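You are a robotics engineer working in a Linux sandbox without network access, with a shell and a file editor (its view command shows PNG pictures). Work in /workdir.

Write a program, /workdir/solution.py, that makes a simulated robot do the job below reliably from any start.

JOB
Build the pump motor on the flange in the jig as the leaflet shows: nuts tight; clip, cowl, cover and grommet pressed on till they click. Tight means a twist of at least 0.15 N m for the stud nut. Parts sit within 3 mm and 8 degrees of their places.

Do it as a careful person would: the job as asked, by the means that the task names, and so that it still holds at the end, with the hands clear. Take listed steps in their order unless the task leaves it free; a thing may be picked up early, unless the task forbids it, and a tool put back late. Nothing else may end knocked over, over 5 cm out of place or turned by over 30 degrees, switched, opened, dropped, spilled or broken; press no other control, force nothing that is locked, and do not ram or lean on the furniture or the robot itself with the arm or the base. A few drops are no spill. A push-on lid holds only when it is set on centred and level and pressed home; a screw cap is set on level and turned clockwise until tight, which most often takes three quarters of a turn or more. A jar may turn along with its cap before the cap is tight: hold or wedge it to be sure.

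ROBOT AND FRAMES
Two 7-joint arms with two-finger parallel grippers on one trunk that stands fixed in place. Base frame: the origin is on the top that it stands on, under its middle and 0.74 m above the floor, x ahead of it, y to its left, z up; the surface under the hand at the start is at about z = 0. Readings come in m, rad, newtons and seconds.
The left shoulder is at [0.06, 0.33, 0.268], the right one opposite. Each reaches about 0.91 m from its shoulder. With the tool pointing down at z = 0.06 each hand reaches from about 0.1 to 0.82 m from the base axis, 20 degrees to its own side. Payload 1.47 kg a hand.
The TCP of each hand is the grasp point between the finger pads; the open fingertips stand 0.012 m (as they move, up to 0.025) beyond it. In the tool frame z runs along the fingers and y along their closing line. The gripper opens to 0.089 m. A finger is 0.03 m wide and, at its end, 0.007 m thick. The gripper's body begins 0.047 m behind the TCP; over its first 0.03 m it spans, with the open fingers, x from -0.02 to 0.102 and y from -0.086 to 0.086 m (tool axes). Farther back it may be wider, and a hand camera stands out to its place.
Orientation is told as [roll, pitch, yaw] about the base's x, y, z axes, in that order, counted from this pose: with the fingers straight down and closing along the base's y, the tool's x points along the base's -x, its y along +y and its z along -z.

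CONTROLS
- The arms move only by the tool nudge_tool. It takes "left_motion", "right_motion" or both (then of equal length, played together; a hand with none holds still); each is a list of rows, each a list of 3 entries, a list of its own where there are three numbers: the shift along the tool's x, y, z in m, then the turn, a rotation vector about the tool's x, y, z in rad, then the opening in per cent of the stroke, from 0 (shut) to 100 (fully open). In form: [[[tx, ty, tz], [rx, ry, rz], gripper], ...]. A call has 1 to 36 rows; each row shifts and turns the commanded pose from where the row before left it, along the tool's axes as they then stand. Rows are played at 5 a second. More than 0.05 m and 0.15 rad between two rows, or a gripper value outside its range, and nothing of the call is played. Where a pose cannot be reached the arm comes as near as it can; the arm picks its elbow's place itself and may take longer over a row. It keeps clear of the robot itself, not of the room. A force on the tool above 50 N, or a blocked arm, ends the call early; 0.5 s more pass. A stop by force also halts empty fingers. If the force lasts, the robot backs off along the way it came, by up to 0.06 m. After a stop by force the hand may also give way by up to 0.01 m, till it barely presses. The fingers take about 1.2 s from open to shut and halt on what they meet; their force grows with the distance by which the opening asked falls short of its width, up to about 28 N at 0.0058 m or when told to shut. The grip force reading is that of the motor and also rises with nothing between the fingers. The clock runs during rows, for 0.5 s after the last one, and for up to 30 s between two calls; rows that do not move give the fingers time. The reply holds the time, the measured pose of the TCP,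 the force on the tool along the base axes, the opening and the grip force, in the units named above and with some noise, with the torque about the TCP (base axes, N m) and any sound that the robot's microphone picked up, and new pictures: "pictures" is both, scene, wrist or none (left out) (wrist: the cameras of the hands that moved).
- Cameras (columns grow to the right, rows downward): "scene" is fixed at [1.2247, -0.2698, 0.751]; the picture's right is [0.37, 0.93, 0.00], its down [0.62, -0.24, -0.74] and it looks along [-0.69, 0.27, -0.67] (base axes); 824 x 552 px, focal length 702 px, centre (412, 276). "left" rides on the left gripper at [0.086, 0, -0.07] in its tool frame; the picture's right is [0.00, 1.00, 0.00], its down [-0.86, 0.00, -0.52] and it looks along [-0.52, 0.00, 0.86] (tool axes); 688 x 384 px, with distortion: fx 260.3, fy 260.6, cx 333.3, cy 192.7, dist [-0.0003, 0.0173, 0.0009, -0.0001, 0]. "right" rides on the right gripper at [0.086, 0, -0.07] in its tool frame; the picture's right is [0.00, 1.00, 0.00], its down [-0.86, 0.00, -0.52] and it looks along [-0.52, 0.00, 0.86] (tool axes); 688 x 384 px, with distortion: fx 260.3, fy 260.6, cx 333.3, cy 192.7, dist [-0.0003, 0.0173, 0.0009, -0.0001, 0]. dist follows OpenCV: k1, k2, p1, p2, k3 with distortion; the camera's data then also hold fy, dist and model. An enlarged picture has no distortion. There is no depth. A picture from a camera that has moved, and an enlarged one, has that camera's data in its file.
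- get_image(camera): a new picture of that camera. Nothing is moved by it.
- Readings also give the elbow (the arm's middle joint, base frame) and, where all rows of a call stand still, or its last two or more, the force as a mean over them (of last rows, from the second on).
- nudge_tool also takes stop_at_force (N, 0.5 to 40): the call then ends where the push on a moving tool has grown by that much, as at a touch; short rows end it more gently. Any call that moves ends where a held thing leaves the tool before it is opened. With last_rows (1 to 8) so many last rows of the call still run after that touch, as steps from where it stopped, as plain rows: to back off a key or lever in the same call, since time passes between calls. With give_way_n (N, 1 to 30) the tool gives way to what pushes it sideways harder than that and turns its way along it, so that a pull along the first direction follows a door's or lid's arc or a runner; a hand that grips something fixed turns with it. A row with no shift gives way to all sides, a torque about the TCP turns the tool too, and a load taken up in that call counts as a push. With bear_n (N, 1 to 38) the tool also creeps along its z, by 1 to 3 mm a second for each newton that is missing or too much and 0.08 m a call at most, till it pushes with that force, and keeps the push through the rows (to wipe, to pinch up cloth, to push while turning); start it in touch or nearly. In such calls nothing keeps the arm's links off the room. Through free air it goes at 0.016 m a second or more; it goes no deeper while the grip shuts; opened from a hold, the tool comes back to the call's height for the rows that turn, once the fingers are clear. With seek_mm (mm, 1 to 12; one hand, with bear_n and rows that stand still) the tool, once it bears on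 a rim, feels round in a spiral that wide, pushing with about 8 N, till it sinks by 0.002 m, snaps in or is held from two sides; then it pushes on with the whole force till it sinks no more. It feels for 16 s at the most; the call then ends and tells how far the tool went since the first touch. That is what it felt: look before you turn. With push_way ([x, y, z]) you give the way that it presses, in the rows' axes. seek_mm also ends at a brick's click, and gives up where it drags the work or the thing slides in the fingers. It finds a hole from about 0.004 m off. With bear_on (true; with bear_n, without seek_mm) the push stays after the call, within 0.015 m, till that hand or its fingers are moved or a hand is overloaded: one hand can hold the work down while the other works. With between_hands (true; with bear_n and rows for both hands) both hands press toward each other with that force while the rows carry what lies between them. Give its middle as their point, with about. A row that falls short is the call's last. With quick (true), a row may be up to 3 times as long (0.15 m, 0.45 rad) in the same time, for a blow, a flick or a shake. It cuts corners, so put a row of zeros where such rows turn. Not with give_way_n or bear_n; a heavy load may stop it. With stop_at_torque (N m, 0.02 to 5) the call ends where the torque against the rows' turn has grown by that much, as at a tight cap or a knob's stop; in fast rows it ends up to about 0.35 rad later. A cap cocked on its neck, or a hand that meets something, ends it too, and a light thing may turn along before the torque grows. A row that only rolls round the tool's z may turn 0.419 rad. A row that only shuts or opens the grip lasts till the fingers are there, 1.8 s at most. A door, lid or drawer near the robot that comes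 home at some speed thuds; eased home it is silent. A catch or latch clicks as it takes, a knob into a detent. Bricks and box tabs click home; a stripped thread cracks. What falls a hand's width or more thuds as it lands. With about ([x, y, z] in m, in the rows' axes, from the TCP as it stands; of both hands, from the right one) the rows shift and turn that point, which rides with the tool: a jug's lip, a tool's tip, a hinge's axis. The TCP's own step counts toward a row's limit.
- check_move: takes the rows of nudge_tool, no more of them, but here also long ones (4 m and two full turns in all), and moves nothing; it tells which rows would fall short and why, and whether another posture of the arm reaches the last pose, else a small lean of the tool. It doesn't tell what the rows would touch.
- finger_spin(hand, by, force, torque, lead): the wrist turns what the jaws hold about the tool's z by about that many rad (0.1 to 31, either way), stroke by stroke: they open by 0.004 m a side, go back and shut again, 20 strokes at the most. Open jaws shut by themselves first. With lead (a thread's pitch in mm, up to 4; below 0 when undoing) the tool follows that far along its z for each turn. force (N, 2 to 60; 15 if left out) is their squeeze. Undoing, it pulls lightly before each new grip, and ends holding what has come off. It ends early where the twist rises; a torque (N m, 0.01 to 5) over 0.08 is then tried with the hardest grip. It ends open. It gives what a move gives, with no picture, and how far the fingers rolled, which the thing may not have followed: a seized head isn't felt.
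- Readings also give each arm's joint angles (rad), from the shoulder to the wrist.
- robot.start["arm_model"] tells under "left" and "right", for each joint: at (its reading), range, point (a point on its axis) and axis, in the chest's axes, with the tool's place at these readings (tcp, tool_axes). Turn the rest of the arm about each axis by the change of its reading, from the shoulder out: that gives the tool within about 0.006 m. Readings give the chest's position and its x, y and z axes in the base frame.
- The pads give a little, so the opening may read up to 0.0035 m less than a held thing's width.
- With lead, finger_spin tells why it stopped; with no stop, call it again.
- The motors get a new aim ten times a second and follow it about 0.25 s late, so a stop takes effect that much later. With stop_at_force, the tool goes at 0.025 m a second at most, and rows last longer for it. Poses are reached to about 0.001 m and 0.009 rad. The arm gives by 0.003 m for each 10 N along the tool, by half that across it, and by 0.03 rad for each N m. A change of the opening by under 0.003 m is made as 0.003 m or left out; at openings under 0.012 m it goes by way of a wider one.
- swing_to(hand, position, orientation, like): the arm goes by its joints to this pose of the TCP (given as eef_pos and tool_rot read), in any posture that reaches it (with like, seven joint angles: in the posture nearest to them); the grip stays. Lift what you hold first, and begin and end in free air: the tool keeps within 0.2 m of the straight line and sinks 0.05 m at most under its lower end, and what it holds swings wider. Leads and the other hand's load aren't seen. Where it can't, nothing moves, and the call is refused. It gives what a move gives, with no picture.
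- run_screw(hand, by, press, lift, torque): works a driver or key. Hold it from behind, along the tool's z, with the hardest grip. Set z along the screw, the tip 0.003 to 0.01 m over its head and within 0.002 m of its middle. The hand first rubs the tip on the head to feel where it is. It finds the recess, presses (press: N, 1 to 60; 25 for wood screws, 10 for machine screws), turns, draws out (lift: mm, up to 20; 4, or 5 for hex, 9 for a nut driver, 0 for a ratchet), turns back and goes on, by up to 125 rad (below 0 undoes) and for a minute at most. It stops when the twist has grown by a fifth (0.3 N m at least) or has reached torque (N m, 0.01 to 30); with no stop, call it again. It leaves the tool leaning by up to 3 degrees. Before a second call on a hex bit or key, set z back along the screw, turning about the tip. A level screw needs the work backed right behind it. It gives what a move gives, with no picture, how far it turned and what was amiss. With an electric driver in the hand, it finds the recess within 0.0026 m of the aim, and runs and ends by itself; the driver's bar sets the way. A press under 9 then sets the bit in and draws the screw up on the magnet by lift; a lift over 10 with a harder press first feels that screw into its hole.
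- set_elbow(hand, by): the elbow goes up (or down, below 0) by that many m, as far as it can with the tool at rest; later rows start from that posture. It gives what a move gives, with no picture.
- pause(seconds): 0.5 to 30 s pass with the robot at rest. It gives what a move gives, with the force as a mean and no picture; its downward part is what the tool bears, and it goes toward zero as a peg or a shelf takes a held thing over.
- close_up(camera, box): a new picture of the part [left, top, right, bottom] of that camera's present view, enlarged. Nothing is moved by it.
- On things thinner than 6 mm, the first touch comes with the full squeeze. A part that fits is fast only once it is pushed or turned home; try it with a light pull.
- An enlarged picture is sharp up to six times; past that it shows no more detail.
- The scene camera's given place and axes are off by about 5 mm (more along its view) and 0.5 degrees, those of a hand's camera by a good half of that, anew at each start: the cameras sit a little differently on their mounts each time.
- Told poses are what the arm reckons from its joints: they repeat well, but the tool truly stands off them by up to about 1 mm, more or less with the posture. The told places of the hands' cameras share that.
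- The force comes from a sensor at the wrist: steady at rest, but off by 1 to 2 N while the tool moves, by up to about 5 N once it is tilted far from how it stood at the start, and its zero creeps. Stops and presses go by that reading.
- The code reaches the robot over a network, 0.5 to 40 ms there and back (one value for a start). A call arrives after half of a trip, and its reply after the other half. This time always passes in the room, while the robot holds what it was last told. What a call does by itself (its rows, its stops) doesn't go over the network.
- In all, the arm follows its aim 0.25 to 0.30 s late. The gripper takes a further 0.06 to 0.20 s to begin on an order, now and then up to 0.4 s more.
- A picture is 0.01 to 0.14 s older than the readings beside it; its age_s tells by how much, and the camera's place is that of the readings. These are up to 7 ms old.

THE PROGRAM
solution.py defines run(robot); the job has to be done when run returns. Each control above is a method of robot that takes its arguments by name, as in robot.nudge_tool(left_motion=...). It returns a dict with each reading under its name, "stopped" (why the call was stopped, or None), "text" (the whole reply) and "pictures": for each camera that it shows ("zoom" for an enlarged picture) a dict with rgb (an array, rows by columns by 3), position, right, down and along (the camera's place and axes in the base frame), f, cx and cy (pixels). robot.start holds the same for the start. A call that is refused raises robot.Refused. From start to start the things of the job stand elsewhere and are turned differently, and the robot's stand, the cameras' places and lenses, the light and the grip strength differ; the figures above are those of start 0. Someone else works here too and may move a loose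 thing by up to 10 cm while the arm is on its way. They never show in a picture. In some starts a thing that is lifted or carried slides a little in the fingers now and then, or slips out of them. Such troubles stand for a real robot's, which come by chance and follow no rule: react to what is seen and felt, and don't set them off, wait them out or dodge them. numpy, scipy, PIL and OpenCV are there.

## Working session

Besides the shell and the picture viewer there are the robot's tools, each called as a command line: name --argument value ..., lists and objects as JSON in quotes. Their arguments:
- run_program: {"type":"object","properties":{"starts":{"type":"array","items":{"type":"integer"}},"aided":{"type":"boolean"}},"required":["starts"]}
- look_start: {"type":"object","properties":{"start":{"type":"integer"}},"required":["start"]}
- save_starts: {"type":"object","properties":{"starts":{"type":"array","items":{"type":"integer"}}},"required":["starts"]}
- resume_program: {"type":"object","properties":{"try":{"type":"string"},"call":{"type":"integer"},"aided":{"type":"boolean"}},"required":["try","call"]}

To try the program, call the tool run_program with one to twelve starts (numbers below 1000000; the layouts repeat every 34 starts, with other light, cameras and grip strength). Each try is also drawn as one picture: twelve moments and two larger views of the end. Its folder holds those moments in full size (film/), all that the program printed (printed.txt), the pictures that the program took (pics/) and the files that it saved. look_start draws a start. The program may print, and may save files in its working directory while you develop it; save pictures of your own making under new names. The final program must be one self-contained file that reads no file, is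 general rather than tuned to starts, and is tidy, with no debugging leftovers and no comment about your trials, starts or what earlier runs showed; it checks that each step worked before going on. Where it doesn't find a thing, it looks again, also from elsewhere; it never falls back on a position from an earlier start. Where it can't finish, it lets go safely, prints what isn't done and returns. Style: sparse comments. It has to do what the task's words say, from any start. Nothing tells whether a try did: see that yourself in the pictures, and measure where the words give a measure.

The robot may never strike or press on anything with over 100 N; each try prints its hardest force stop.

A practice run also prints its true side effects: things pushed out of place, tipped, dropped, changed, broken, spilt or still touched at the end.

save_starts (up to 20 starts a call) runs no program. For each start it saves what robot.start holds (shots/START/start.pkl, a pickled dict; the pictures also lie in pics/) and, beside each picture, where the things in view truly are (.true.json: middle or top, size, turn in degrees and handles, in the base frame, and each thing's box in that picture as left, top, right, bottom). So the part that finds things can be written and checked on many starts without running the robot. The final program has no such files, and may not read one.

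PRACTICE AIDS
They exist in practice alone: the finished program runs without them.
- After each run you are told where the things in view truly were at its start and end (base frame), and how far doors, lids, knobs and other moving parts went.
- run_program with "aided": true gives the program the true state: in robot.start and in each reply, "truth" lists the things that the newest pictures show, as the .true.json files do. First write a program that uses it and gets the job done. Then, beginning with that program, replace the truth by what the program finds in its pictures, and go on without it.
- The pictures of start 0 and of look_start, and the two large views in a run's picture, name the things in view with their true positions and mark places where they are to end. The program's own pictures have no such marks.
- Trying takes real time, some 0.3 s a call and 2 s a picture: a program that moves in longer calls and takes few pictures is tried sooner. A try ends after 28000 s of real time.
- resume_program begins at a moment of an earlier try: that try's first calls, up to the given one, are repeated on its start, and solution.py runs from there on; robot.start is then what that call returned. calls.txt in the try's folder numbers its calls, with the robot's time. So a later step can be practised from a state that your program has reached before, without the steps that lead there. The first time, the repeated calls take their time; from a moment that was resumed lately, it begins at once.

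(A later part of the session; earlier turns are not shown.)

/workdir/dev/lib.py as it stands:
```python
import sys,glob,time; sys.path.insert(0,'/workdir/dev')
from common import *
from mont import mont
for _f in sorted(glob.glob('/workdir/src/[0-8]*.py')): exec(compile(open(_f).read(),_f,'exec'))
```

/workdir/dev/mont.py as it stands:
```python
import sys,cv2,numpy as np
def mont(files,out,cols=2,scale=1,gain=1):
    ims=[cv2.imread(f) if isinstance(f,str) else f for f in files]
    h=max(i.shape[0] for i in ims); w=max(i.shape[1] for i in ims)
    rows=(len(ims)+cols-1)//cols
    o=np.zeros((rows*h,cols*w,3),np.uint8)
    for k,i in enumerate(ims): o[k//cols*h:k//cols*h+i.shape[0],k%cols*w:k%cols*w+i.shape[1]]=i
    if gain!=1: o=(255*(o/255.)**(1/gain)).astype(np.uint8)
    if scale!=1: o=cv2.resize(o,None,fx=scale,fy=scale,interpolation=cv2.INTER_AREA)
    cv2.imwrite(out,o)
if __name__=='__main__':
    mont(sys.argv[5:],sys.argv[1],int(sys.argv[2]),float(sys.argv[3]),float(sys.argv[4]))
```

```bash
cd /workdir; cat src/70_grips.py src/90_run.py
```

```text
# ---------------------------------------------------------------- choosing grips

ALL_ROUND = np.arange(24) * np.pi / 12
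ACROSS_X, ACROSS_Y = np.array([0.5, 1.5]) * np.pi, np.array([0, 1]) * np.pi
RELEASE = 0.0045


@dataclass
class Grip:
    """The part's width there, the fingertips' height over its foot, their place along its y and the opening asked, in mm."""
    width: float
    tip: float
    sides: tuple = tuple(ALL_ROUND)
    y: float = 0
    merit: float = 0
    shut: float = 0


GRIPS = {
    "bearing": [Grip(26, 3)],
    "stator": [Grip(45, 14, [np.pi / 2], -52, 6), Grip(45, 16, [-np.pi / 2], -50, 3), Grip(62, 49.5, ACROSS_Y, merit=-1),
               Grip(62, 16, np.radians([50, 130, -50, -130]), merit=-3)],
    "rotor": [Grip(9.6, 104)],
    "spacer": [Grip(18, 2)],
    "shield": [Grip(54.4, 12.8)],
    "nut": [Grip(22.2, 9)],
    "seal": [Grip(20, 2, shut=16.5)],
    "fan": [Grip(48.5, 1.8)],
    "clip": [Grip(18, 3)],
    "cowl": [Grip(60, 20)],
    "capacitor": [Grip(20.5, 24)],
    "connector": [Grip(14, 22, ACROSS_X), Grip(20, 20, ACROSS_Y)],
    "cover": [Grip(51.2, 5, ACROSS_X), Grip(33, 5, ACROSS_Y)],
    "grommet": [Grip(18, 6.5)],
}


def hold_pose(width, tip, yaw, tilt):
    """The tool's pose in a part's frame, with the pads' lowest point at the height tip."""
    axes = tool_pose((0, 0, 0), yaw, tilt)[:3, :3]
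    corner, touch = (axes @ (-0.011 * share, 0, fingertip(width) - 0.005) for share in (np.sign(tilt), np.clip(tilt / 0.45, -1, 1)))
    return frame((-touch[0], -touch[1], tip + 0.005 - corner[2]), axes)


def clearance(poses, opening, things, rise=0.0):
    """How near the gripper comes to the things at each pose and on the way up from it."""
    lifts = np.linspace(0, rise, int(np.ceil(rise / 0.02)) + 1)
    poses = np.array([shifted(pose, lift * UP) for pose in poses for lift in lifts])
    return gap(placed(gripper_balls(opening), poses), things).reshape(-1, len(lifts)).min(1)


def in_sight(hand, poses, point, things):
    eyes = (np.array(poses) @ hand.camera)[:, :3, 3]
    sight = eyes[:, None] + (point - eyes)[:, None] * np.linspace(0.3, 0.95, 16)[:, None]
    return gap(np.concatenate([sight, 0 * sight[..., :1]], -1), things) > 0.003


@dataclass
class Reach:
    """A way for a hand to get at a part, or to put one down."""
    hand: Hand
    hold: np.ndarray
    grip: Grip
    opening: float
    pose: np.ndarray
    rise: float
    joints: np.ndarray
    merit: float


def best(options):
    return max(options, key=lambda option: option.merit, default=None)


def approaches(hand, poses, opening, rises):
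    """For each pose the least of its rises from which the arm can come down, the posture there and its ease."""
    poses, rises = np.array(poses), np.broadcast_to(rises, (len(poses), np.shape(rises)[-1]))
    low, good = hand.postures(poses)
    good[good] = hand.room(low[good], opening, fingers=False) > 0.004
    chosen, joints = np.full(len(poses), np.nan), low.copy()
    for rise in rises.T:
        left = np.nonzero(good & np.isnan(chosen))[0]
        if len(left):
            high, reached = hand.arm.solve(np.array([shifted(poses[i], rise[i] * UP) for i in left]), low[left])
            fine = reached & (np.abs(high - low[left]).max(1) < 1) & (hand.room(high, opening) > 0.012)
            chosen[left[fine]], joints[left[fine]] = rise[left[fine]], high[fine]
    return chosen, joints, np.minimum(np.minimum(hand.arm.slack(low), hand.arm.slack(joints)), 0.4)


def lowest(poses, opening):
    """The height of the gripper's lowest point at each pose."""
    balls = placed(gripper_balls(opening), np.array(poses))
    return (balls[..., 2] - balls[..., 3]).min(1)


def pick_options(cell, hand, part, grip, holds):
    """Those of the holds with which the hand can take the part where it is."""
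    others, width = [thing for thing in cell.everything() if thing is not part], grip.width * MM
    poses = np.array([part.pose @ hold for hold in holds])
    untried, options = clearance(poses, width + 0.001, [part]) > -0.0002, []
    for spare in (0.012, 0.006):
        least = max(cell.clutter, part.top) + 0.02 - lowest(poses, width + spare)
        rises, joints, ease = approaches(hand, poses, width + spare, least[:, None] + (0, 0.03, 0.07, 0.12))
        for i in np.nonzero(untried & np.isfinite(rises))[0]:
            free = clearance(poses[[i]], width + spare, others, rises[i])[0]
            if free > 0.002 and clearance(poses[[i]], width + spare, [part], rises[i])[0] > 0.0015:
                seen = in_sight(hand, [shifted(poses[i], 0.03 * UP)], part.middle, others)[0]
                merit = min(free, 0.012) / 0.006 + 2 * ease[i] + 3 * seen - 8 * (rises[i] - least[i]) + 100 * spare + grip.merit
                options.append(Reach(hand, holds[i], grip, width + spare, poses[i], rises[i], joints[i], merit))
                untried[i] = False
    return options


def upright_holds(grip, tilt):
    return [level(y=grip.y * MM) @ hold_pose(grip.width * MM, grip.tip * MM, side, tilt) for side in grip.sides]


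def free_spots(cell, hand, part):
    """Places on the bench with room all round and within easy reach, the best first."""
    spots = grid(np.arange(0.2, 0.66, 0.025), np.arange(-0.325, 0.33, 0.025), (0,))
    spots = spots[cell.before_wall(spots)]
    free = np.min([thing.distance(spots + 0.01 * UP) for thing in cell.everything() if thing is not part], 0) - part.shape.radius
    stretch = np.abs(norm((spots - hand.arm.shoulder)[:, :2]) - 0.45)
    merit = np.minimum(free, 0.07) / 0.015 - norm((spots - part.place)[:, :2]) / 0.15 - (stretch / 0.12) ** 2
    chosen = []
    for spot in spots[free > 0.02][np.argsort(-merit[free > 0.02])]:
        if len(chosen) < 8 and all(norm(spot - other) > 0.06 for other in chosen):
            chosen.append(spot)
    return chosen


def rest_option(cell, hand, part, grip, hold, resting):
    """A way to set the part, held so, down on a free spot; resting is its pose over that spot."""
    others, opening = [thing for thing in cell.everything() if thing is not part], grip.width * MM + 0.012
    for spot in free_spots(cell, hand, part):
        poses = np.array([level(*spot, yaw) @ resting @ hold for yaw in ALL_ROUND[::2]])
        rises, joints, ease = approaches(hand, poses, opening, cell.clutter + np.array([0.02, 0.05, 0.1]))
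        options = []
        for i in np.nonzero(np.isfinite(rises))[0]:
            free = clearance(poses[[i]], opening, others, rises[i])[0]
            if free > 0.006:
                merit = min(free, 0.03) / 0.015 + 4 * ease[i] - 0.5 * np.abs(joints[i] - hand.joints).max()
                options.append(Reach(hand, hold, grip, opening, poses[i], rises[i], joints[i], merit))
        if options:
            return best(options)
    return None
def save_state(cell, index):  # DEV
    _pickle.dump(dict(index=index, n=_n[0], jig=cell.jig.pose, furniture=(cell.furniture[1].pose, cell.furniture[2].pose), loose=[(t.name, t.pose) for t in cell.loose], built=[(t.name, t.pose) for t in cell.built], scene=vars(cell.scene), hands=[(vars(h.mount), h.camera, h.asked, h.aim) for h in cell.hands], active=cell.active.side, start={k: v for k, v in cell.robot.start.items()}), open("state%02d.pkl" % index, "wb")); say("STATE", index, "call", _n[0])  # DEV
def load_state(robot):  # DEV
    d = _pickle.load(open("/workdir/dev/resume.pkl", "rb")); now = robot.start; robot.start = d["start"]; cell = Cell(robot); cell.readings = now; _n[0] = 0  # DEV
    cell.jig = Thing("jig", d["jig"]); cell.furniture = [*leaflet(d["furniture"][0]), Thing("wall", d["furniture"][1], Shape().box((-1500, 1500), (-8, 45), (0, 520)))]  # DEV
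    cell.loose, cell.built = ([Thing(*t) for t in d[k]] for k in ("loose", "built")); vars(cell.scene).update(d["scene"]); _n[0] = d["n"]  # DEV
    for h, (m, h.camera, h.asked, h.aim) in zip(cell.hands, d["hands"]): vars(h.mount).update(m); h.calibrated = True; cell.active = h if h.side == d["active"] else cell.active  # DEV
    return cell, d["index"]  # DEV
def run(robot):
    first = 0
    if robot.start["time_s"] > 0:
        cell, first = load_state(robot)
    else:
        cell = Cell(robot)
        views = cell.first_look()
        hands = sorted(cell.hands, key=lambda hand: -norm(hand.arm.shoulder - cell.jig.place))
        for hand in hands:
            views += cell.calibrate(hand)
            cell.map_furniture(views)
        say("survey", cell.survey(), cell.missing(), loud=True)
    builder = Builder(cell)
    for index, step in list(enumerate(STEPS))[first:]:
        save_state(cell, index)
        try:
            builder.do(step)
        except Trouble as trouble:
            return say("FAILED", step.name, trouble, loud=True)
    say("DONE", loud=True)
```

```bash
cd /workdir; cat src/80_job.py
```

```text
# ---------------------------------------------------------------- handling parts

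TILTS = (0, 0.26, -0.26, 0.52, -0.5, 0.78, 0.95)


class Handler:
    """Takes parts up, keeps an eye on them and sets them down."""

    def __init__(self, cell):
        self.cell, self.taken = cell, None

    def take(self, reach, part):
        cell, hand, grip = self.cell, reach.hand, reach.grip
        cell.activate(hand, part.place)
        hand.grip(reach.opening)
        hand.travel(reach.joints)
        for over in (None, 0.008):
            if over:
                pose = part.pose @ reach.hold
                hand.move(shifted(pose, (part.top + over - lowest([pose], reach.opening)[0]) * UP))
            if cell.confirm(hand, part, 0.003 if over else 0.007) < SURE:
                cell.forget(part)
                raise Trouble(f"the {part.name} is not where it was")
        pose = part.pose @ reach.hold
        hand.move(shifted(pose, (hand.pose[2, 3] - pose[2, 3]) * UP))
        if hand.move(pose, stop_at_force=8):
            cell.forget(part)
            raise Trouble(f"something is in the way at the {part.name}")
        hand.grip(grip.shut * MM)
        if not max(grip.width - 4, grip.shut + 0.5) < hand.opening / MM < grip.width + 2:
            hand.grip(reach.opening)
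            cell.forget(part)
            raise Trouble(f"the fingers missed the {part.name}")
        hand.held, hand.hold, hand.width, self.taken = part, inverse(hand.pose) @ part.pose, hand.opening, reach
        self.regard(hand, lifted=False)
        hand.rise(0.012, 0.003)
        hand.rise(0.008)
        self.regard(hand)
        hand.rise(max(cell.clutter + 0.018 - part.place[2], 0.002), 0.015)

    def regard(self, hand, lifted=True):
        """Measures how the part sits in the hand, and objects if it has slid too far."""
        part, things = hand.held, self.cell.standing()
        view = self.cell.look_at(hand, part, 0.008)
        leeway = freedom(1, 1, 1.2, 1) if lifted else freedom(1, 0.1, 0.01, 2)
        pads = hand.pose @ frame((0, 0, fingertip(hand.width) - 0.004))
        slid = [shifted(part.pose, -slide * UP) for slide in (0.003, 0.006, 0.009, 0.012)]
        swung = [pads @ frame(axes=turn((0, angle, 0))) @ inverse(pads) @ part.pose for angle in np.outer((0.1, 0.2, 0.35, 0.5), (1, -1)).ravel()]
        support, pose = 0, part.pose
        for trials in ([part.pose], slid, swung)[:1 + 2 * lifted]:
            for trial in [Thing(part.name, each) for each in trials if support < 0.62]:
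                score = fit(trial, [view], leeway, 0.003, things)
                if score > support + 0.03:
                    support, pose = score, trial.pose
        before = part.pose  # DEV
        if support > 0.42:
            part.pose, hand.hold = pose, inverse(hand.pose) @ pose
        off = hand.hold @ self.taken.hold
        slide, swing = norm(carry(off, (0, 0, fingertip(hand.width))) - (0, 0, fingertip(hand.width))), lean_of(self.taken.hold @ hand.hold)
        note("held", view, part, support, things)  # DEV
        say("  held", part.name, round(support, 2), (part.place - before[:3, 3]) @ hand.pose[:3, :3] / MM, np.degrees(turn_vector(part.pose[:3, :3] @ before[:3, :3].T) @ hand.pose[:3, :3]), "slide", slide / MM, "swing", np.degrees(swing))  # DEV
        if support <= 0.42 or lifted and (slide > 0.004 or swing > 0.09):
            raise Trouble(f"the {part.name} has shifted in the fingers")

    def carry_to(self, reach):
        """Keeps the part low over the bench for as long as it can."""
        hand, goal = reach.hand, shifted(reach.pose, reach.rise * UP)
        way = (hand.pose[:3, 3] - self.cell.jig.place) * (1, 1, 0)
        if goal[2, 3] > hand.pose[2, 3] + 0.04 and norm(way) > 0.22:
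            stops = [frame((self.cell.jig.place + out * unit(way)) * (1, 1, 0) + hand.pose[2, 3] * UP, goal[:3, :3]) for out in (0.15, 0.18)]
            joints, good = hand.arm.solve(np.array(stops), reach.joints)
            for stop in joints[good & (hand.room(joints) > 0.015)][:1]:
                hand.travel(stop)
        hand.travel(reach.joints)

    def let_go(self, hand, opening):
        part, hand.held = hand.held, None
        hand.play([hand.aim] * 2, min(hand.width + 0.004, opening))
        if opening > hand.asked + 0.003:
            hand.grip(opening)
        hand.rise(max(part.top + 0.008 - lowest([hand.pose], opening)[0], 0.003), 0.012)

    def set_down(self, hand, resting=None):
        """Puts the held part on a free spot, and leaves it to be looked at again."""
        cell, part, taken = self.cell, hand.held, self.taken
        hold = inverse(hand.hold) if resting is not None else taken.hold
        resting = frame() if resting is None else resting
        reach = rest_option(cell, hand, part, taken.grip, hold, resting)
        if not reach:
            raise Trouble(f"there is no room to put the {part.name} down")
        say("set down", part.name, reach.pose[:3, 3] / MM)  # DEV
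        hand.travel(reach.joints)
        hand.move(shifted(reach.pose, 0.016 * UP), 0.02)
        if hand.touch(shifted(reach.pose, -0.001 * UP), 4):
            hand.press(6, reach.pose[2, 3] + 0.001)
            hand.ease()
        self.let_go(hand, reach.opening)
        part.pose = level(*part.place[:2], 0, yaw_of(part.pose))
        self.withdraw(hand)

    def withdraw(self, hand):
        """Rises straight up, clear of all that stands near."""
        near = [thing.top for thing in self.cell.standing() if thing is not hand.held and norm((thing.middle - hand.pose[:3, 3])[:2]) < thing.shape.radius + 0.03]
        bottom = min(lowest([hand.pose], hand.opening)[0], hand.held.place[2] if hand.held else 1)
        rise = max([self.cell.clutter, *near]) + 0.018 - bottom
        if rise > 0.002:
            hand.rise(rise, 0.015)

    def move_nearer(self, part):
        """Brings a part that no hand can take straight to the jig to where one can."""
        cell = self.cell
        for tilt in TILTS:
            for hand in cell.ready():
                with cell.other_parked(hand, part.place):
                    options = [option for grip in GRIPS[part.name] for option in pick_options(cell, hand, part, grip, upright_holds(grip, tilt))]
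                    reach = next((option for option in sorted(options, key=lambda option: -option.merit)[:4]
                                  if rest_option(cell, hand, part, option.grip, option.hold, frame())), None)
                if reach:
                    say("move nearer", part.name, hand.side, tilt, reach.grip.width, reach.grip.tip)  # DEV
                    self.take(reach, part)
                    return self.set_down(hand, frame())
        cell.forget(part)
        raise Trouble(f"no hand can get at the {part.name}")


# ---------------------------------------------------------------- the job

PITCH = 1.0
TIGHT = 0.25


@dataclass
class Step:
    """Heights are those of the part's foot over the bench, in mm."""
    name: str
    seat: float
    entry: float
    on: str = "jig"
    at: tuple = (0, 0)
    clicks: bool = False
    drop: int = 0
    span: float = 0
    push: float = 12


STEPS = [
    Step("bearing", 42, 46, drop=3),
    Step("stator", 42, 99.5, span=55, push=0),
    Step("rotor", 12.5, 102, "stator"),
    Step("bearing", 96, 145, "rotor", drop=5, span=12.5),
    Step("spacer", 104, 145, "rotor", drop=2, span=12.5),
    Step("shield", 96, 145, span=20),
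    *[Step("nut", 108, 123.5, at=at, push=0) for at in STUDS],
    Step("seal", 116, 145, "rotor", drop=1, span=12.5),
    Step("fan", 124, 145, "rotor", drop=1, span=12.5),
    Step("clip", 136, 145, "rotor", clicks=True),
    Step("cowl", 108, 148, clicks=True, span=36),
    Step("connector", 62, 90, "stator", (12, BOX_Y), drop=14),
    Step("capacitor", 62, 90, "stator", (-9.5, BOX_Y), drop=14),
    Step("cover", 84, 90, "stator", (0, BOX_Y), True, span=19),
    Step("grommet", 104, 109, "cover", (0, BOX_Y), True),
]


def turns_of(name):
    """The turns about its own axis that leave a part as it was."""
    return np.arange(0, 6.28, PERIODS[name]) if name in PERIODS else ALL_ROUND


class Builder(Handler):
    def seat(self, step, height=None):
        return self.cell.jig.pose @ level(*np.array([*step.at, step.seat if height is None else height]) * MM)

    def height(self, point):
        return (point[2] - self.cell.jig.place[2]) / MM

    def mate(self, step):
        return next(thing for thing in [*self.cell.built, self.cell.jig] if thing.name == step.on)

    # ------------------------------------------------------------ planning

    def seat_options(self, hand, step, grip, holds, opening, drops):
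        """Ways to come straight down to these poses in the frame of the seated part."""
        cell = self.cell
        things = [thing for thing in cell.everything() if thing is not hand.held]
        least = max(step.entry * MM, *(thing.top for thing in [cell.jig, *cell.built])) + 0.022 - step.seat * MM
        poses = [self.seat(step) @ hold for hold in holds]
        rises, joints, ease = approaches(hand, poses, opening, least + np.array([0, 0.015, 0.03]))
        options = []
        for i in np.nonzero(np.isfinite(rises))[0]:
            lifted = [shifted(poses[i], drop * MM * UP) for drop in range(drops + 1)]
            frees = clearance(lifted, opening, things)
            drop = np.argmax(frees > 0.0006)
            if frees[drop] > 0.0006:
                free = clearance([shifted(lifted[drop], 0.004 * UP)], opening, things, rises[i] - 0.004)[0]
                target = self.seat(step, min(step.entry, step.seat + 50) + 6)[:3, 3]
                seen = in_sight(hand, [shifted(poses[i], (step.entry - step.seat + 22) * MM * UP)], target, things)[0]
                merit = min(free, 0.006) / 0.002 + 4 * ease[i] + 2 * seen - 0.4 * drop
                if free > 0.0006:
                    options.append(Reach(hand, holds[i], grip, opening, lifted[drop], rises[i] - drop * MM, joints[i], merit))
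        return options

    def place_option(self, hand, step, grip, hold):
        holds = [level(yaw=yaw) @ hold for yaw in turns_of(step.name)]
        options = self.seat_options(hand, step, grip, holds, grip.width * MM + RELEASE, step.drop)
        for option in options:
            option.merit -= 0.2 * np.abs(option.joints - hand.joints).max()
        return best(options)

    def plan(self, step, part):
        """The best way to take the part that also lets the same hand put it in."""
        cell, period = self.cell, PERIODS.get(part.name, np.pi / 12)
        for tilt in TILTS[:4]:
            plans = []
            for hand in cell.ready():
                with cell.other_parked(hand, part.place):
                    for grip in [grip for grip in GRIPS[part.name] if grip.merit >= 0]:
                        places = {}
                        for option in pick_options(cell, hand, part, grip, upright_holds(grip, tilt)):
                            side = round(wrap(heading(option.hold[:2, 1]) + 0.01, period), 2)
                            if side not in places:
                                places[side] = self.place_option(hand, step, grip, option.hold)
                            if places[side]:
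                                option.merit += places[side].merit + 1.5 * (hand is cell.active) - 0.1 * np.abs(option.joints - hand.joints).max()
                                plans.append(option)
            if plans:
                return best(plans)
        return None

    # ------------------------------------------------------------ putting a part in

    def sight(self, hand, step):
        """Measures the work and the held part from the posture in which they are to meet."""
        cell, mate = self.cell, self.mate(step)
        things = [*cell.standing(), hand.held]
        view, jig = hand.look(cell.jig.place + 0.06 * UP, 0.075), Thing("jig", cell.jig.pose)
        support = fit(jig, [view], freedom(1, 0.7, 0.01, 0.3), 0.002, [thing for thing in things if thing is not cell.jig])
        note("jig", view, jig, support, things[1:])  # DEV
        say("  jig", support, (jig.place - cell.jig.place) / MM, np.degrees(yaw_of(jig.pose) - yaw_of(cell.jig.pose)))  # DEV
        if support > 0.5:
            change = jig.pose @ inverse(cell.jig.pose)
            for thing in [cell.jig, *cell.built]:
                thing.pose = change @ thing.pose
        if mate is not cell.jig:
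            trial, screens = Thing(mate.name, mate.pose), [thing for thing in things if thing is not mate]
            if mate.name == "rotor":
                view = hand.look(carry(mate.pose, (0, 0, 0.125)), 0.02)
            if (shown_edges(view, trial, screens)[0][:, 2] > mate.shape.height - 0.002).sum() > 14:
                support = fit(trial, [view], freedom(0.4, 0.2, 1 if mate.name == "rotor" else 0.05, 0.8), 0.003, screens)
                mate.pose = trial.pose if support > 0.45 else mate.pose
                note("mate", view, trial, support, screens)  # DEV
                say("  mate", mate.name, support, carry(inverse(cell.jig.pose) @ mate.pose, [(0, 0, 0), (0, 0, mate.shape.height)]).ravel() / MM, np.degrees(yaw_of(inverse(cell.jig.pose) @ mate.pose)))  # DEV
        self.regard(hand)

    def lower(self, hand, step, spin, release):
        """Feels for the way in and eases the part down; tells whether it is in."""
        part, mate = hand.held, self.mate(step)
        mouth = carry(mate.pose, (*np.array(step.at) * MM * (mate.name != "cover"), mate.shape.height))
        off = (mouth - self.seat(step)[:3, 3]) * (1, 1, 0)
        inside, keyed = max(step.entry - 2.5, release + 1.2), part.name in PERIODS
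        probe, twist, misses, catches = np.zeros(3), 0.0, 0, 0

        def tool(height):
            share = np.clip((height - 50) / (step.entry - 50), 0, 1) if mate.name == "rotor" else 1
            return shifted(self.seat(step, height), off * share + probe) @ level(yaw=twist) @ spin @ inverse(hand.hold)

        hand.move(tool(step.entry + 3), 0.01)
        while misses < 7:
            if hand.touch(tool(release), 5) and self.height(part.place) > release + 1:
                hand.press(step.push or 5, tool(release + 0.7)[2, 3])
                hand.ease()
            height = self.height(part.place)
            say("  lowered", carry(inverse(self.cell.jig.pose), part.place) / MM)  # DEV
            if height < inside:
                catches += 1
                if height < release + 4 or catches > 2 * keyed:
                    return True
                twist = yaw_of(inverse(self.seat(step) @ spin) @ part.pose) + 0.015 * (-1) ** catches
                hand.play(line(hand.aim, tool(height + 2), 0.002))
            else:
                misses += 1
                hand.rise(0.004)
                self.regard(hand)
                probe = 0.0016 * (misses > 1) * np.array([np.cos(1.26 * misses), np.sin(1.26 * misses), 0])
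                hand.move(tool(step.entry + 3), 0.01)
        return False

    def insert(self, hand, step):
        """Brings the held part onto its seat, or into the way to it, and tells where it was let go."""
        cell, part = self.cell, hand.held
        reach = self.place_option(hand, step, self.taken.grip, inverse(hand.hold))
        if not reach:
            raise Trouble(f"the {part.name} cannot be put in as it is held")
        spin = frame(axes=(reach.hold @ hand.hold)[:3, :3])
        release = self.height(carry(reach.pose, hand.hold[:3, 3]))
        say("insert", step.name, "release", release, "camera", np.degrees(heading((inverse(cell.jig.pose) @ reach.pose)[:2, 0])), "merit", reach.merit)  # DEV
        self.carry_to(reach)
        hand.move(self.seat(step, step.entry + 22) @ spin @ inverse(hand.hold), 0.02)
        self.sight(hand, step)
        try:
            if not self.lower(hand, step, spin, release):
                raise Trouble(f"the {part.name} does not go in")
        except Lost:
            if self.height(part.place) > step.entry:
                raise
            hand.held = part
        cell.look_at(hand, part, 0.02)  # DEV
        self.let_go(hand, reach.opening)
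        cell.forget(part)
        part.pose = self.seat(step, self.height(part.place)) @ spin
        return part

    # ------------------------------------------------------------ pressing and screwing

    def come_over(self, hand, step, opening, tip):
        """Stands the hand upright over the seat and tells its pose with the fingertips at that height on the seated part."""
        holds = [tool_pose((0, 0, tip + fingertip(opening)), yaw) for yaw in ALL_ROUND]
        options = self.seat_options(hand, step, None, holds, opening, 4)
        for option in options:
            option.merit -= 0.7 * np.abs(option.joints - hand.joints).max()
        reach = best(options)
        if not reach:
            raise Trouble(f"the hand cannot get over the {step.name}")
        if np.abs(reach.joints - hand.joints).max() > 0.01:
            self.withdraw(hand)
            hand.grip(opening)
            hand.travel(reach.joints)
        return self.seat(step) @ reach.hold

    def press_home(self, hand, step, part, heard):
        """Presses the part down with the fingertips and feels how deep it sits."""
        cell = self.cell
        cell.built.append(part)
        self.withdraw(hand)
        cell.built.pop()
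        home = self.come_over(hand, step, step.span * MM, part.shape.height)
        hand.move(shifted(home, (self.height(part.place) - step.seat + 5) * MM * UP), 0.02)
        if hand.touch(shifted(home, -0.012 * UP), 4):
            first = hand.pose[2, 3]  # DEV
            hand.press(44, home[2, 3] + (-0.012 if step.clicks and cell.heard == heard else 0.001), steady=True)
            hand.press(min(hand.load[2] + 8, 44), home[2, 3] - 0.012, steady=True)
            say("  pressed", step.name, (np.array([first, hand.pose[2, 3]]) - home[2, 3]) / MM + step.seat, "force", hand.load[2], "clicks", cell.heard - heard)  # DEV
        over = hand.pose[2, 3] - home[2, 3]
        hand.ease()
        part.pose = self.seat(step, step.seat + over / MM) @ level(yaw=yaw_of(inverse(cell.jig.pose) @ part.pose))
        hand.rise(0.025, 0.012)
        hand.grip(0.04)  # DEV
        trial = Thing(part.name, part.pose); view = cell.look_at(hand, trial); support = fit(trial, [view], freedom(0.5, 2, 0.3, 1), 0.004, cell.standing())  # DEV
        note("seated", view, trial, support, cell.standing()); say("SEATED", step.name, support, carry(inverse(cell.jig.pose), trial.place) / MM, step.seat)  # DEV
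        return abs(over) < 0.0018 and (cell.heard > heard or not step.clicks)

    def gauge(self, hand, step, part):
        """Sees how high a nut stands on its stud."""
        view = hand.look(self.seat(step, step.seat + 12)[:3, 3], 0.028)
        trials = [Thing("nut", self.seat(step, height)) for height in np.arange(step.seat - 1, step.entry, 2)]
        screens = [thing for thing in self.cell.standing() if thing is not part]
        scores = [fit(trial, [view], freedom(0.4, 2, 0.1, 0.01), 0, screens) for trial in trials]
        part.pose = trials[int(np.argmax(scores))].pose
        note("gauge", view, part, max(scores))  # DEV
        say("  gauge", max(scores), carry(inverse(self.cell.jig.pose), part.place) / MM)  # DEV
        if max(scores) < 0.5:
            raise Trouble("a nut is not on its stud")
        return self.height(part.place)

    def screw(self, hand, step, part, tight):
        """Runs a nut down to just above the shield, or till it is tight."""
        self.cell.built.remove(part)
        home = self.come_over(hand, step, 0.033, 0.009)
        self.cell.built.append(part)
        hand.move(shifted(home, 0.024 * UP), 0.02)
        stopped = ""
        for _ in range(8):
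            left = self.gauge(hand, step, part) - step.seat
            if "twist" in stopped and abs(left) < 2 or not tight and left < 0.9:
                return self.withdraw(hand)
            hand.move(frame(home[:3, 3] + max(left, 0) * MM * UP, tool_pose((0, 0, 0), heading(hand.pose[:2, 0]))[:3, :3]), stop_at_force=8)
            stopped = hand.spin(31 if tight else min(31, 2 * np.pi * (left - 0.4) / PITCH), TIGHT, PITCH)
            if hand.opening < 0.025:
                hand.grip(0.033)
        raise Trouble("a nut does not get tight")

    def fasten(self, hand, step, part):
        """The first nut waits for the one opposite, or it would lever the shield up."""
        self.cell.built.append(part)
        self.withdraw(hand)
        self.screw(hand, step, part, step.at != STUDS[0])
        if step.at == STUDS[1]:
            first = next(each for each in STEPS if each.at == STUDS[0])
            self.screw(hand, first, self.cell.built[-2], True)

    # ------------------------------------------------------------ one step of the leaflet

    def attempt(self, step):
        cell, heard = self.cell, self.cell.heard
        if not any(part.name == step.name for part in cell.loose):
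            cell.survey([step.name])
        parts = sorted((part for part in cell.loose if part.name == step.name), key=lambda part: norm(part.place - cell.jig.place))
        if not parts:
            raise Trouble(f"the {step.name} is nowhere to be seen")
        part, reach = next(((part, reach) for part in parts if (reach := self.plan(step, part))), (parts[0], None))
        if not reach:
            self.move_nearer(part)
            return False
        hand = reach.hand
        say("take", step.name, hand.side, "tilt", np.degrees(np.pi - lean_of(reach.pose)), reach.grip.width, reach.merit, reach.rise)  # DEV
        self.take(reach, part)
        self.insert(hand, step)
        if step.name == "nut":
            self.fasten(hand, step, part)
        else:
            home = self.press_home(hand, step, part, heard)
            if not home: say("NOT HOME", step.name, loud=True)  # DEV
            cell.built.append(part)
            self.withdraw(hand)
        return True

    def recover(self):
        hand = self.cell.active
        self.withdraw(hand)
        if hand.held:
            self.set_down(hand)
        hand.grip(0.05)

    def do(self, step):
        trouble = None
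        for _ in range(8):
            try:
                if trouble:
                    self.recover()
                    trouble = None
                if self.attempt(step):
                    return
            except Trouble as error:
                trouble = error
                say("TROUBLE", trouble, loud=True)  # DEV
        raise trouble or Trouble(f"the {step.name} cannot be brought to the jig")
```

```bash
cd /workdir; ls dev runs; cat dev/fake.py dev/t7.py dev/x.sh dev/edit.py dev/lg.sh
```

```text
dev:
build.sh
col.py
common.py
d7.py
edit.py
exp_base.py
exp_drop.py
f1.py
f2.py
f3.py
f4.py
f5.py
f6.py
fake.py
lg.sh
lib.py
mont.py
ov.py
p1.json
p2.json
pic.py
resume.pkl
room.pkl
shapefit.py
src_v1
t1.py
t2.py
t3.py
t4.py
t5.py
t6.py
t7.py
t8.py
x.sh

runs:
001_start0
003_start0
004_start5
005_start4
006_start4
007_start4
008_start0
008_start8
008_start9
009_start4
010_start4
011_start4
012_start4
013_start4
014_start4
015_start4
016_start4
017_start4
018_start4
019_start4
020_start4
021_start4
022_start1
022_start3
022_start5
022_start7
023_start1
023_start3
023_start5
023_start7
024_start3
024_start7
import lib; from lib import *
from t3 import tpose
import os
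lib._out[0]=open(os.devnull,'w')
room=pickle.load(open('/workdir/dev/room.pkl','rb'))
class Fake:
    class Refused(Exception): pass
    def __init__(s,i): s.start=start(i); s.r=dict(s.start,text=''); s.arms={k:Arm(s.start,k) for k in ('left','right')}; s.n=0
    def put(s,h,q):
        T=s.arms[h].poses(q)[0]; s.r=dict(s.r); s.r[h+'_joint angles']=list(q); s.r[h+'_eef_pos']=T[:3,3]; s.r[h+'_tool_rot']=Rotation.from_matrix(T[:3,:3]@DOWN).as_euler('xyz'); return s.r
    def swing_to(s,hand,position,orientation,like): s.n+=1; return s.put(hand,np.array(like))
    def nudge_tool(s,left_motion=None,right_motion=None,**k):
        h='left' if left_motion else 'right'; q=np.array(s.r[h+'_joint angles']); T=s.arms[h].poses(q)[0]
        for t,r,g in left_motion or right_motion:
            T=stepped(T,np.r_[t,r]); q=s.arms[h].solve(T[None],q)[0][0]; s.r[h+'_opening']=g/100*STROKE
        return s.put(h,q)
def world(i,parts=True):
    c=Cell(Fake(i)); J,L,W=room[i]; J=min((J@level(yaw=k*np.pi/2) for k in range(4)),key=lambda T:abs(wrap(yaw_of(T)-yaw_of(L))))
    c.jig=Thing('jig',J); c.furniture=[*leaflet(L),Thing('wall',W,Shape().box((-1500, 1500), (-8, 45), (0, 520)))]
    if parts: c.loose=[Thing(*tpose(t)) for t in truth(i)]
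    return c
from fake import *
for i in map(int,sys.argv[1:]):
    c=world(i); b=Builder(c); out=[]; t=time.time()
    for h in c.hands: h.calibrated=True
    c.activate(c.hands[0]); c.activate(c.hands[1])
    for st in STEPS:
        ps=[p for p in c.loose if p.name==st.name]
        if not ps: out.append(st.name+':none'); c.built.append(Thing(st.name,b.seat(st))); continue
        r=next(((p,r) for p in ps if (r:=b.plan(st,p))),None); p=r[0] if r else ps[0]
        if not r:
            got=[]; b.take=lambda reach,part:got.append(reach); b.set_down=lambda *a:None
            try: b.move_nearer(p); out.append(f'{st.name}:move{p.place[:2].round(2)} t%.0f w%.0f/%.0f'%(np.degrees(np.pi-lean_of(got[0].pose)),got[0].grip.width,got[0].grip.tip))
            except Trouble: out.append(f'{st.name}:NO{p.place[:2].round(2)}')
        else:
            tl=np.degrees(np.pi-lean_of(r[1].pose))
            if tl>1: out.append('%s t%.0f'%(st.name,tl))
            h=r[1].hand
            with c.other_parked(h,p.place):
                op,tip=(.033,.009) if st.name=='nut' else (st.span*MM,p.shape.height)
                c.forget(p)
                if not b.seat_options(h,st,None,[tool_pose((0,0,tip+fingertip(op)),y) for y in ALL_ROUND],op,4): out.append(st.name+':NOPRESS')
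        c.forget(p); p.pose=b.seat(st); c.built.append(p)
    print(i,'%.0fs'%(time.time()-t),out,flush=True)
#!/bin/bash
# x.sh run state experiment.py : builds solution.py with the experiment's run()
cd /workdir; dev/build.sh >/dev/null; cp runs/$( [[ $1 == *_* ]] && echo ${1/_/_start} || echo "$1*" )/state$2.pkl dev/resume.pkl
[ -n "$3" ] && cat $3 >> solution.py
python3 -m py_compile solution.py && rm -rf __pycache__
def sub(f,a,b):
    f='/workdir/src/'+f.split('/')[-1]; s=open(f).read(); assert s.count(a)==1,(f,s.count(a),a); open(f,'w').write(s.replace(a,b))
def between(f,a,b,new):
    f='/workdir/src/'+f.split('/')[-1]; s=open(f).read(); i=s.index(a); j=s.index(b,i) if b else len(s); open(f,'w').write(s[:i]+new+s[j:])
#!/bin/bash
# lg.sh run from to
awk -v a=$2 -v b=${3:-99999} '{n=substr($1,2)+0; if(n>=a&&n<=b)print}' $(ls -d /workdir/runs/$( [[ $1 == *_* ]] && echo ${1/_/_start} || echo "$1*" ))/log.txt | sed -E 's/^\[([0-9]+) [0-9]+s\] +/\1 /; s/ +/ /g; s/\[ /[/g; s/ \]/]/g; s/; the commanded pose.*//; s/stopped in row ([0-9]+) \([a-z]+ hand\): the force on the tool changed by as much as was asked/TOUCH\1/; s/ q \[[^]]*\]//' | cut -c1-${W:-230}
```

```bash
cd /workdir; ls runs/024_start3 runs/023_start3 | head -70; cat dev/exp_drop.py dev/lib.py dev/common.py dev/ov.py dev/pic.py; ls start0/pics
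```

```text
runs/023_start3:
calls.txt
film
film.png
fits.pkl
log.txt
pics
pics.pkl
printed.txt
solution.py
state00.pkl
state01.pkl
state02.pkl
state03.pkl
state04.pkl
state05.pkl
state06.pkl
state07.pkl
state08.pkl
state09.pkl
state10.pkl
state11.pkl
state12.pkl
state13.pkl
state14.pkl
state15.pkl
state16.pkl

runs/024_start3:
calls.txt
film
film.png
fits.pkl
log.txt
pics
pics.pkl
printed.txt
shots.pkl
solution.py
def run(robot):
    import pickle
    cell = Cell(robot)
    views = cell.first_look()
    for hand in sorted(cell.hands, key=lambda hand: -norm(hand.arm.shoulder - cell.jig.place)):
        views += cell.calibrate(hand); cell.map_furniture(views)
    say("survey", cell.survey(), cell.missing(), loud=True)
    b = Builder(cell); flip = cell.jig.place[0] > 0.45
    eye = np.array(robot.start["pictures"]["scene"]["position"])
    names = ["fan", "shield", "cowl", "cover", "nut", "clip", "seal", "spacer", "bearing", "grommet", "connector", "capacitor", "rotor", "stator", "nut", "bearing"]
    done = []
    for k, name in enumerate(names):
        try:
            part = next(p for p in cell.loose if p.name == name and p not in done); done.append(part)
            opts = []
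            for tilt in ((-0.5, -0.26, 0, .26, .52, .78) if flip else (0, 0.26, .52, .78)):
                for hand in cell.ready():
                    with cell.other_parked(hand, part.place):
                        opts += [o for g in GRIPS[name] for o in pick_options(cell, hand, part, g, upright_holds(g, tilt))]
                if opts: break
            r = best(opts); hand = r.hand
            say("EXP", name, hand.side, tilt)
            b.take(r, part)
            if not flip and k < 14:
                for dyaw, t in ((0, 1.75), (0.5, 1.5)):
                    at = np.array([0.55, 0.1 if hand.side == "left" else -0.05, 0.40])
                    j, good = hand.postures([tool_pose(at, heading(eye - at) + dyaw, t)])
                    if good[0]:
                        hand.travel(j[0]); v = cell.look(None, part.middle, part.size + 0.008); note("under", v, part, 0, [Thing("gripper", hand.pose, gripper_shape(hand.opening))])
            spots = free_spots(cell, hand, part)
            if k >= 14 or flip and name in ("clip", "seal", "grommet", "capacitor"): spots = [cell.jig.place + (0.02 * np.cos(k), 0.02 * np.sin(k), 0.08)] + spots
            for s in spots:
                poses = [tool_pose(s + (0, 0, 0.125), a, 1.7 if flip else 1.45) for a in ALL_ROUND]
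                j, good = hand.postures(poses)
                good &= hand.room(j) > 0.005
                if good.any():
                    hand.travel(j[good][np.argmax(hand.arm.slack(j[good]))]); break
            else:
                say("no drop pose")
            hand.held = None; hand.grip(0.085); robot.pause(seconds=1.0); _n[0] += 1
            part.pose = level(*part.middle[:2]); say("dropped", name, part.place / MM)
            hand.rise(0.08)
        except (Trouble, StopIteration) as e:
            say("TROUBLE", name, e, loud=True)
            try: b.recover()
            except Trouble: pass
    SHOTS = []
    class Spy:
        Refused = robot.Refused; start = robot.start
        def __getattr__(s, k):
            def f(**kw):
                r = getattr(robot, k)(**kw); s.last = r; return r
            return f
    spy = cell.robot = Spy()
    cell.loose = []; seen = {}
    def shoot(hand, zoom):
        v = cell.look(hand); tr = spy.last.get("truth", []); tr = tr.get("things", []) if isinstance(tr, dict) else tr; tr = [t for t in tr if "centre" in t or "middle" in t]
        SHOTS.append(dict(kind="wide", number=v.number, camera=v.pose, bench=v.mount.bench, balls=v.balls, tool=v.tool, truth=tr, jig=cell.jig.pose, furniture=[t.pose for t in cell.furniture]))
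        for t in tr:
            m = np.array(t.get("centre", t.get("middle"))); seen[(t["name"], round(m[0], 2), round(m[1], 2))] = t
            if zoom and v.inside(v.pixels(m), 10) and not v.robot[tuple(v.pixels(m)[::-1].astype(int))]:
                w = cell.look(hand, m, max(t["size"]) * 0.75 + 0.012)
                SHOTS.append(dict(kind="zoom", number=w.number, camera=w.pose, bench=w.mount.bench, balls=w.balls, tool=w.tool, thing=t))
        pickle.dump(SHOTS, open("shots.pkl", "wb"))
    hand = cell.active; cell.activate(hand)
    for radius in (0.0, 0.22):
        turns = np.arange(0.5, 2 * np.pi, np.pi / 2) + heading(cell.jig.place - hand.arm.shoulder) + radius * 3
        for _ in cell.visit(hand, [tool_pose(cell.jig.place + (radius * np.cos(a), radius * np.sin(a), 0.3 - radius / 5), a + np.pi) for a in turns]):
            shoot(hand, True)
    shoot(None, False)
    for t in list(seen.values()):
        m = np.array(t.get("centre", t.get("middle")))
        poses = [tool_pose(m * (1, 1, 0) + (0, 0, 0.16), heading(m - hand.arm.shoulder) + a) @ frame((-0.03, 0, 0)) for a in (0.8, -0.8)]
        for _ in cell.visit(hand, poses):
            w = cell.look(hand, m, max(t["size"]) * 0.75 + 0.008)
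            SHOTS.append(dict(kind="near", number=w.number, camera=w.pose, bench=w.mount.bench, balls=w.balls, tool=w.tool, thing=t))
    pickle.dump(SHOTS, open("shots.pkl", "wb"))
import sys,glob,time; sys.path.insert(0,'/workdir/dev')
from common import *
from mont import mont
for _f in sorted(glob.glob('/workdir/src/[0-8]*.py')): exec(compile(open(_f).read(),_f,'exec'))
import pickle, json, numpy as np, glob, cv2
np.set_printoptions(precision=4,suppress=True,linewidth=200)
def start(i): return pickle.load(open(f'/workdir/shots/{i}/start.pkl','rb'))
def truth(i):
    th={}
    for c in ['scene','left','right']:
        for t in json.load(open(f'/workdir/shots/{i}/pics/000_{c}.true.json'))['things']:
            th[(t['name'],tuple(t['centre']))]=t
    return list(th.values())
def loadpic(path):
    d=json.load(open(path+'.json'))
    for k in ('position','right','down','along'): d[k]=np.array(d[k])
    d['rgb']=cv2.imread(path+'.png')[:,:,::-1].copy()
    return d
def ray(p,u,v):
    d=p['right']*(u-p['cx'])/p['f']+p['down']*(v-p['cy'])/p.get('fy',p['f'])+p['along']; return p['position'],d/np.linalg.norm(d)
def tri(obs):
    A=np.zeros((3,3));b=np.zeros(3)
    for p,u,v in obs:
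        c,d=ray(p,u,v); M=np.eye(3)-np.outer(d,d); A+=M; b+=M@c
    return np.linalg.solve(A,b)
def onz(p,u,v,z=0):
    c,d=ray(p,u,v); return c+d*(z-c[2])/d[2]
def zooms(run): return [loadpic(f[:-4]) for f in sorted(glob.glob(f'/workdir/runs/{run}/pics/*zoom.png'))]
import sys; sys.path.insert(0,'/workdir/dev')
from lib import *
from pic import table
def rundir(r): return sorted(glob.glob('/workdir/runs/'+(r.replace('_','_start') if '_' in r else r+'*')))[0]
def notes(r):
    run=rundir(r); t=table(run); ns=pickle.load(open(run+'/fits.pkl','rb'))
    for n in ns: n['file']=t[n['number']][:-4]; n['run']=r
    return ns
def rebuild(n):
    p=loadpic(n['file']); m=Mount(p); v=View(p,m); m.pose=inverse(v.told)@n['camera']; m.bench=n.get('bench',m.bench)
    sc=[]
    for name,pose,tubes,boxes in n['screens']:
        s=Shape(); s.tubes,s.boxes=tubes,boxes; sc.append(Thing(name,pose,SHAPES.get(name,s)))
    v.screens=sc
    return v,Thing(n['name'],n['pose'])
def overlay(v,th,text='',K=1):
    im=cv2.resize((255*(v.rgb[:,:,::-1]/255.)**.7).astype(np.uint8),None,fx=K,fy=K,interpolation=cv2.INTER_CUBIC)
    pts,px,nn=shown_edges(v,th,[])
    if len(px):
        off,st=nearest_edges(v,px,nn,2); noise=np.hypot(.35,.04*MM*v.scale(th.middle))
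        for q,o,s in zip(px,off,st):
            c=(0,255,0) if abs(o)<2.2*noise and s>.012 else (0,255,255) if abs(o)<2.2*noise and s>0 else (255,0,255)
            cv2.circle(im,tuple(int(x) for x in np.round(((q+.5)*K-.5)*16)),18,c,-1,cv2.LINE_AA,4)
    cv2.putText(im,text,(5,18),0,.6,(0,0,255),2); return im
if __name__=='__main__':
    ns=notes(sys.argv[1]); out=[]
    for a in sys.argv[2:]:
        for n in ns:
            if str(n['number'])==a or a==n['tag']+':'+n['name'] or a==n['tag'] or a==str(n['number'])+n['tag']:
                v,th=rebuild(n); out.append(overlay(v,th,'%d %s %s %.2f'%(n['number'],n['tag'],n['name'],n['support'])))
    k=len(out); cols=1 if k==1 else 2 if k<=6 else 3 if k<=12 else 4
    mont(out,'/workdir/pics/m.png',cols,1 if cols<=2 else .75 if cols==3 else .55)
import sys,glob,os
sys.path.insert(0,'/workdir/dev')
from mont import mont
def table(run):
    calls=[l.split() for l in open(run+'/calls.txt')]
    nums=[int(c[0]) for c in calls if c and c[0].isdigit() and 'close_up' in c]
    if os.path.exists(run+'/pics.pkl'): nums=__import__('pickle').load(open(run+'/pics.pkl','rb'))
    files=sorted(glob.glob(run+'/pics/*_zoom.png'),key=lambda f:int(os.path.basename(f).split('_')[0]))
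    return dict(zip(nums[::-1],files[::-1]))
if __name__=='__main__':
    r=sys.argv[1]; run=sorted(glob.glob('/workdir/runs/'+(r.replace('_','_start') if '_' in r else r+'*')))[0]
    t=table(run); fs=[t[int(a)] for a in sys.argv[2:]]
    n=len(fs); cols=1 if n==1 else 2 if n<=6 else 3 if n<=12 else 4
    mont(fs,'/workdir/pics/m.png',cols,1 if cols<=2 else 0.75 if cols==3 else 0.55,1.3)
000_left.json
000_left.png
000_right.json
000_right.png
000_scene.json
000_scene.png
```

View /workdir/start0/pics/000_scene.png

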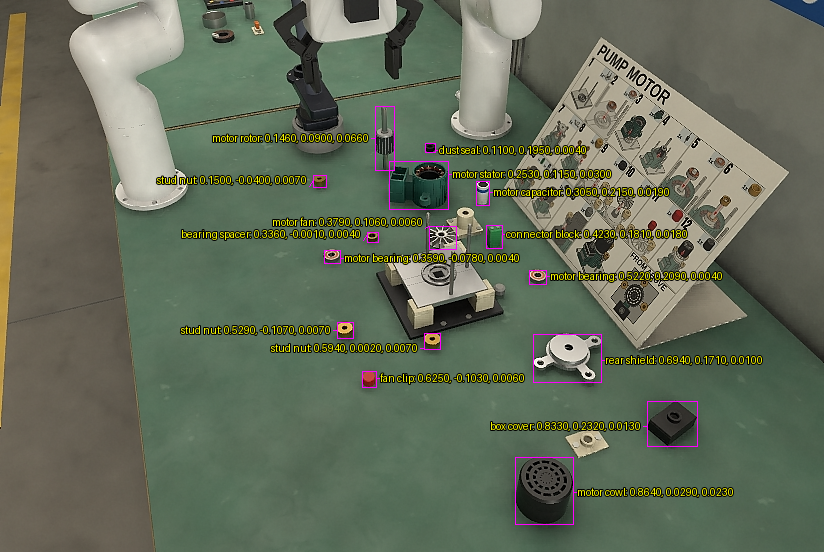

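```bash
cd /workdir; W=330 dev/lg.sh 024_3 140 156; sed -n '143,152p' runs/024_start3/calls.txt | cut -c1-400; grep -n leaflet runs/024_start3/log.txt; cat runs/024_start3/printed.txt | head -40
```

```text
140 l t 125.8 p [549.4 100.1 399.6] err [-0.6 0.1 -0.4] a [-0.2 0.2 -0.1] F [0.4 0.6 1.] w 54.0/27N T [-0.27 0.2 -0.01]
141 no drop pose
142 l t 127.4 p [550.2 100.7 399.6] err [0.2 0.7 -0.4] a [-0.2 0.2 -0.1] F [0.6 0.8 2.] w 85.3/0N T [-0.25 0.19 0.] heard: thud
143 dropped shield [554.53 126.7 0.]
144 l t 130.2 p [549.8 99.8 480.4] err [-0.2 -0.2 0.4] a [-0.2 0.2 -0.1] F [0.8 0.8 2.2] w 85.3/0N T [-0.26 0.19 0.02]
144 EXP cowl right 0.78
145 l t 133.1 p [373. 393.8 370.1] err [-0.62 0.13 0.1] a [-0.1 -0.2 -0.2] F [0.1 -0.3 0.] w 85.3/0N T [0.04 0.03 0.]
146 r t 134.3 p [374. -393.5 370.3] err [0.38 -0.03 0.3] a [-0.1 0.1 0.1] F [0.1 0.4 -0.2] w 72.0/0N T [-0.05 0.03 0.01]
147 r t 138.9 p [135.3 -345.2 640.1] err [-0.71 0.03 -0.14] a [-0.1 -0.2 -0.] F [0.4 0.2 0.2] w 72.0/0N T [-0.03 0.07 0.]
148 r t 142.8 p [50.5 -156.1 637.] err [0.06 -0.3 0.25] a [-0.1 -0.1 -0.] F [0.1 0. 0.1] w 72.0/0N T [0. 0.01 -0.01]
149 r t 145.9 p [40.3 -195.6 457.6] err [1.88 11.54 14.46] a [-1.1 2.8 3.8] F [0.3 0.6 0.] w 72.0/0N T [-0.08 0.01 -0.09] the right upper arm leant on something, up to 45 N stopped (right hand): the arm was blocked (upper arm on something outside)
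149 TROUBLE cowl the right arm was stopped: stopped (right hand): the arm was blocked (upper arm on something outside)
150 r t 147.1 p [40.3 -195.6 457.6] err [0. 0. 0.] a [0. 0. 0.] F [0.2 0.6 0.1] w 50.0/0N T [-0.07 0.02 -0.09]
150 EXP cover right 0
151 r t 148.4 p [40.3 -195.6 457.5] err [0. 0. -0.1] a [0. 0. 0.] F [0.3 0.6 0.] w 63.4/0N T [-0.08 0.02 -0.1]
152 refused it found no way there; nothing moved
153 r t 149.9 p [44.3 -177.6 567.2] err [0.06 0.44 0.21] a [0.1 0.2 0.1] F [0.4 0.1 0.] w 63.4/0N T [-0.01 0.01 -0.04]
154 refused it found no way there; nothing moved
155 r t 151.0 p [43.1 -182.8 608.1] err [-0.5 -0.18 -0.05] a [0.1 0. 0.2] F [0.4 0. 0.2] w 63.4/0N T [0. 0.05 -0.04]
156 refused it found no way there; nothing moved
143 145.9 s swing_to
144 147.1 s nudge_tool
145 148.4 s nudge_tool
146 149.9 s swing_to
147 151.0 s swing_to
148 151.9 s swing_to
149 153.2 s nudge_tool
150 155.1 s nudge_tool
151 157.4 s swing_to
152 157.4 s close_up
1:[3 4s] leaflet [ 0.45 -0.28] -177.04 wall 0.23
11:[19 27s] leaflet [ 0.45 -0.28] -177.94 wall 0.23
18:[32 43s] leaflet [ 0.45 -0.28] -177.94 wall 0.23
[83 93s] survey True []
[149 195s] TROUBLE cowl the right arm was stopped: stopped (right hand): the arm was blocked (upper arm on something outside); the commanded pose is now the measured one
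[158 200s] TROUBLE cover the right arm cannot swing there: it found no way there; nothing moved
[294 397s] TROUBLE connector the connector is not where it was
[322 439s] TROUBLE rotor the rotor is not where it was
[347 476s] TROUBLE nut the nut is not where it was
```

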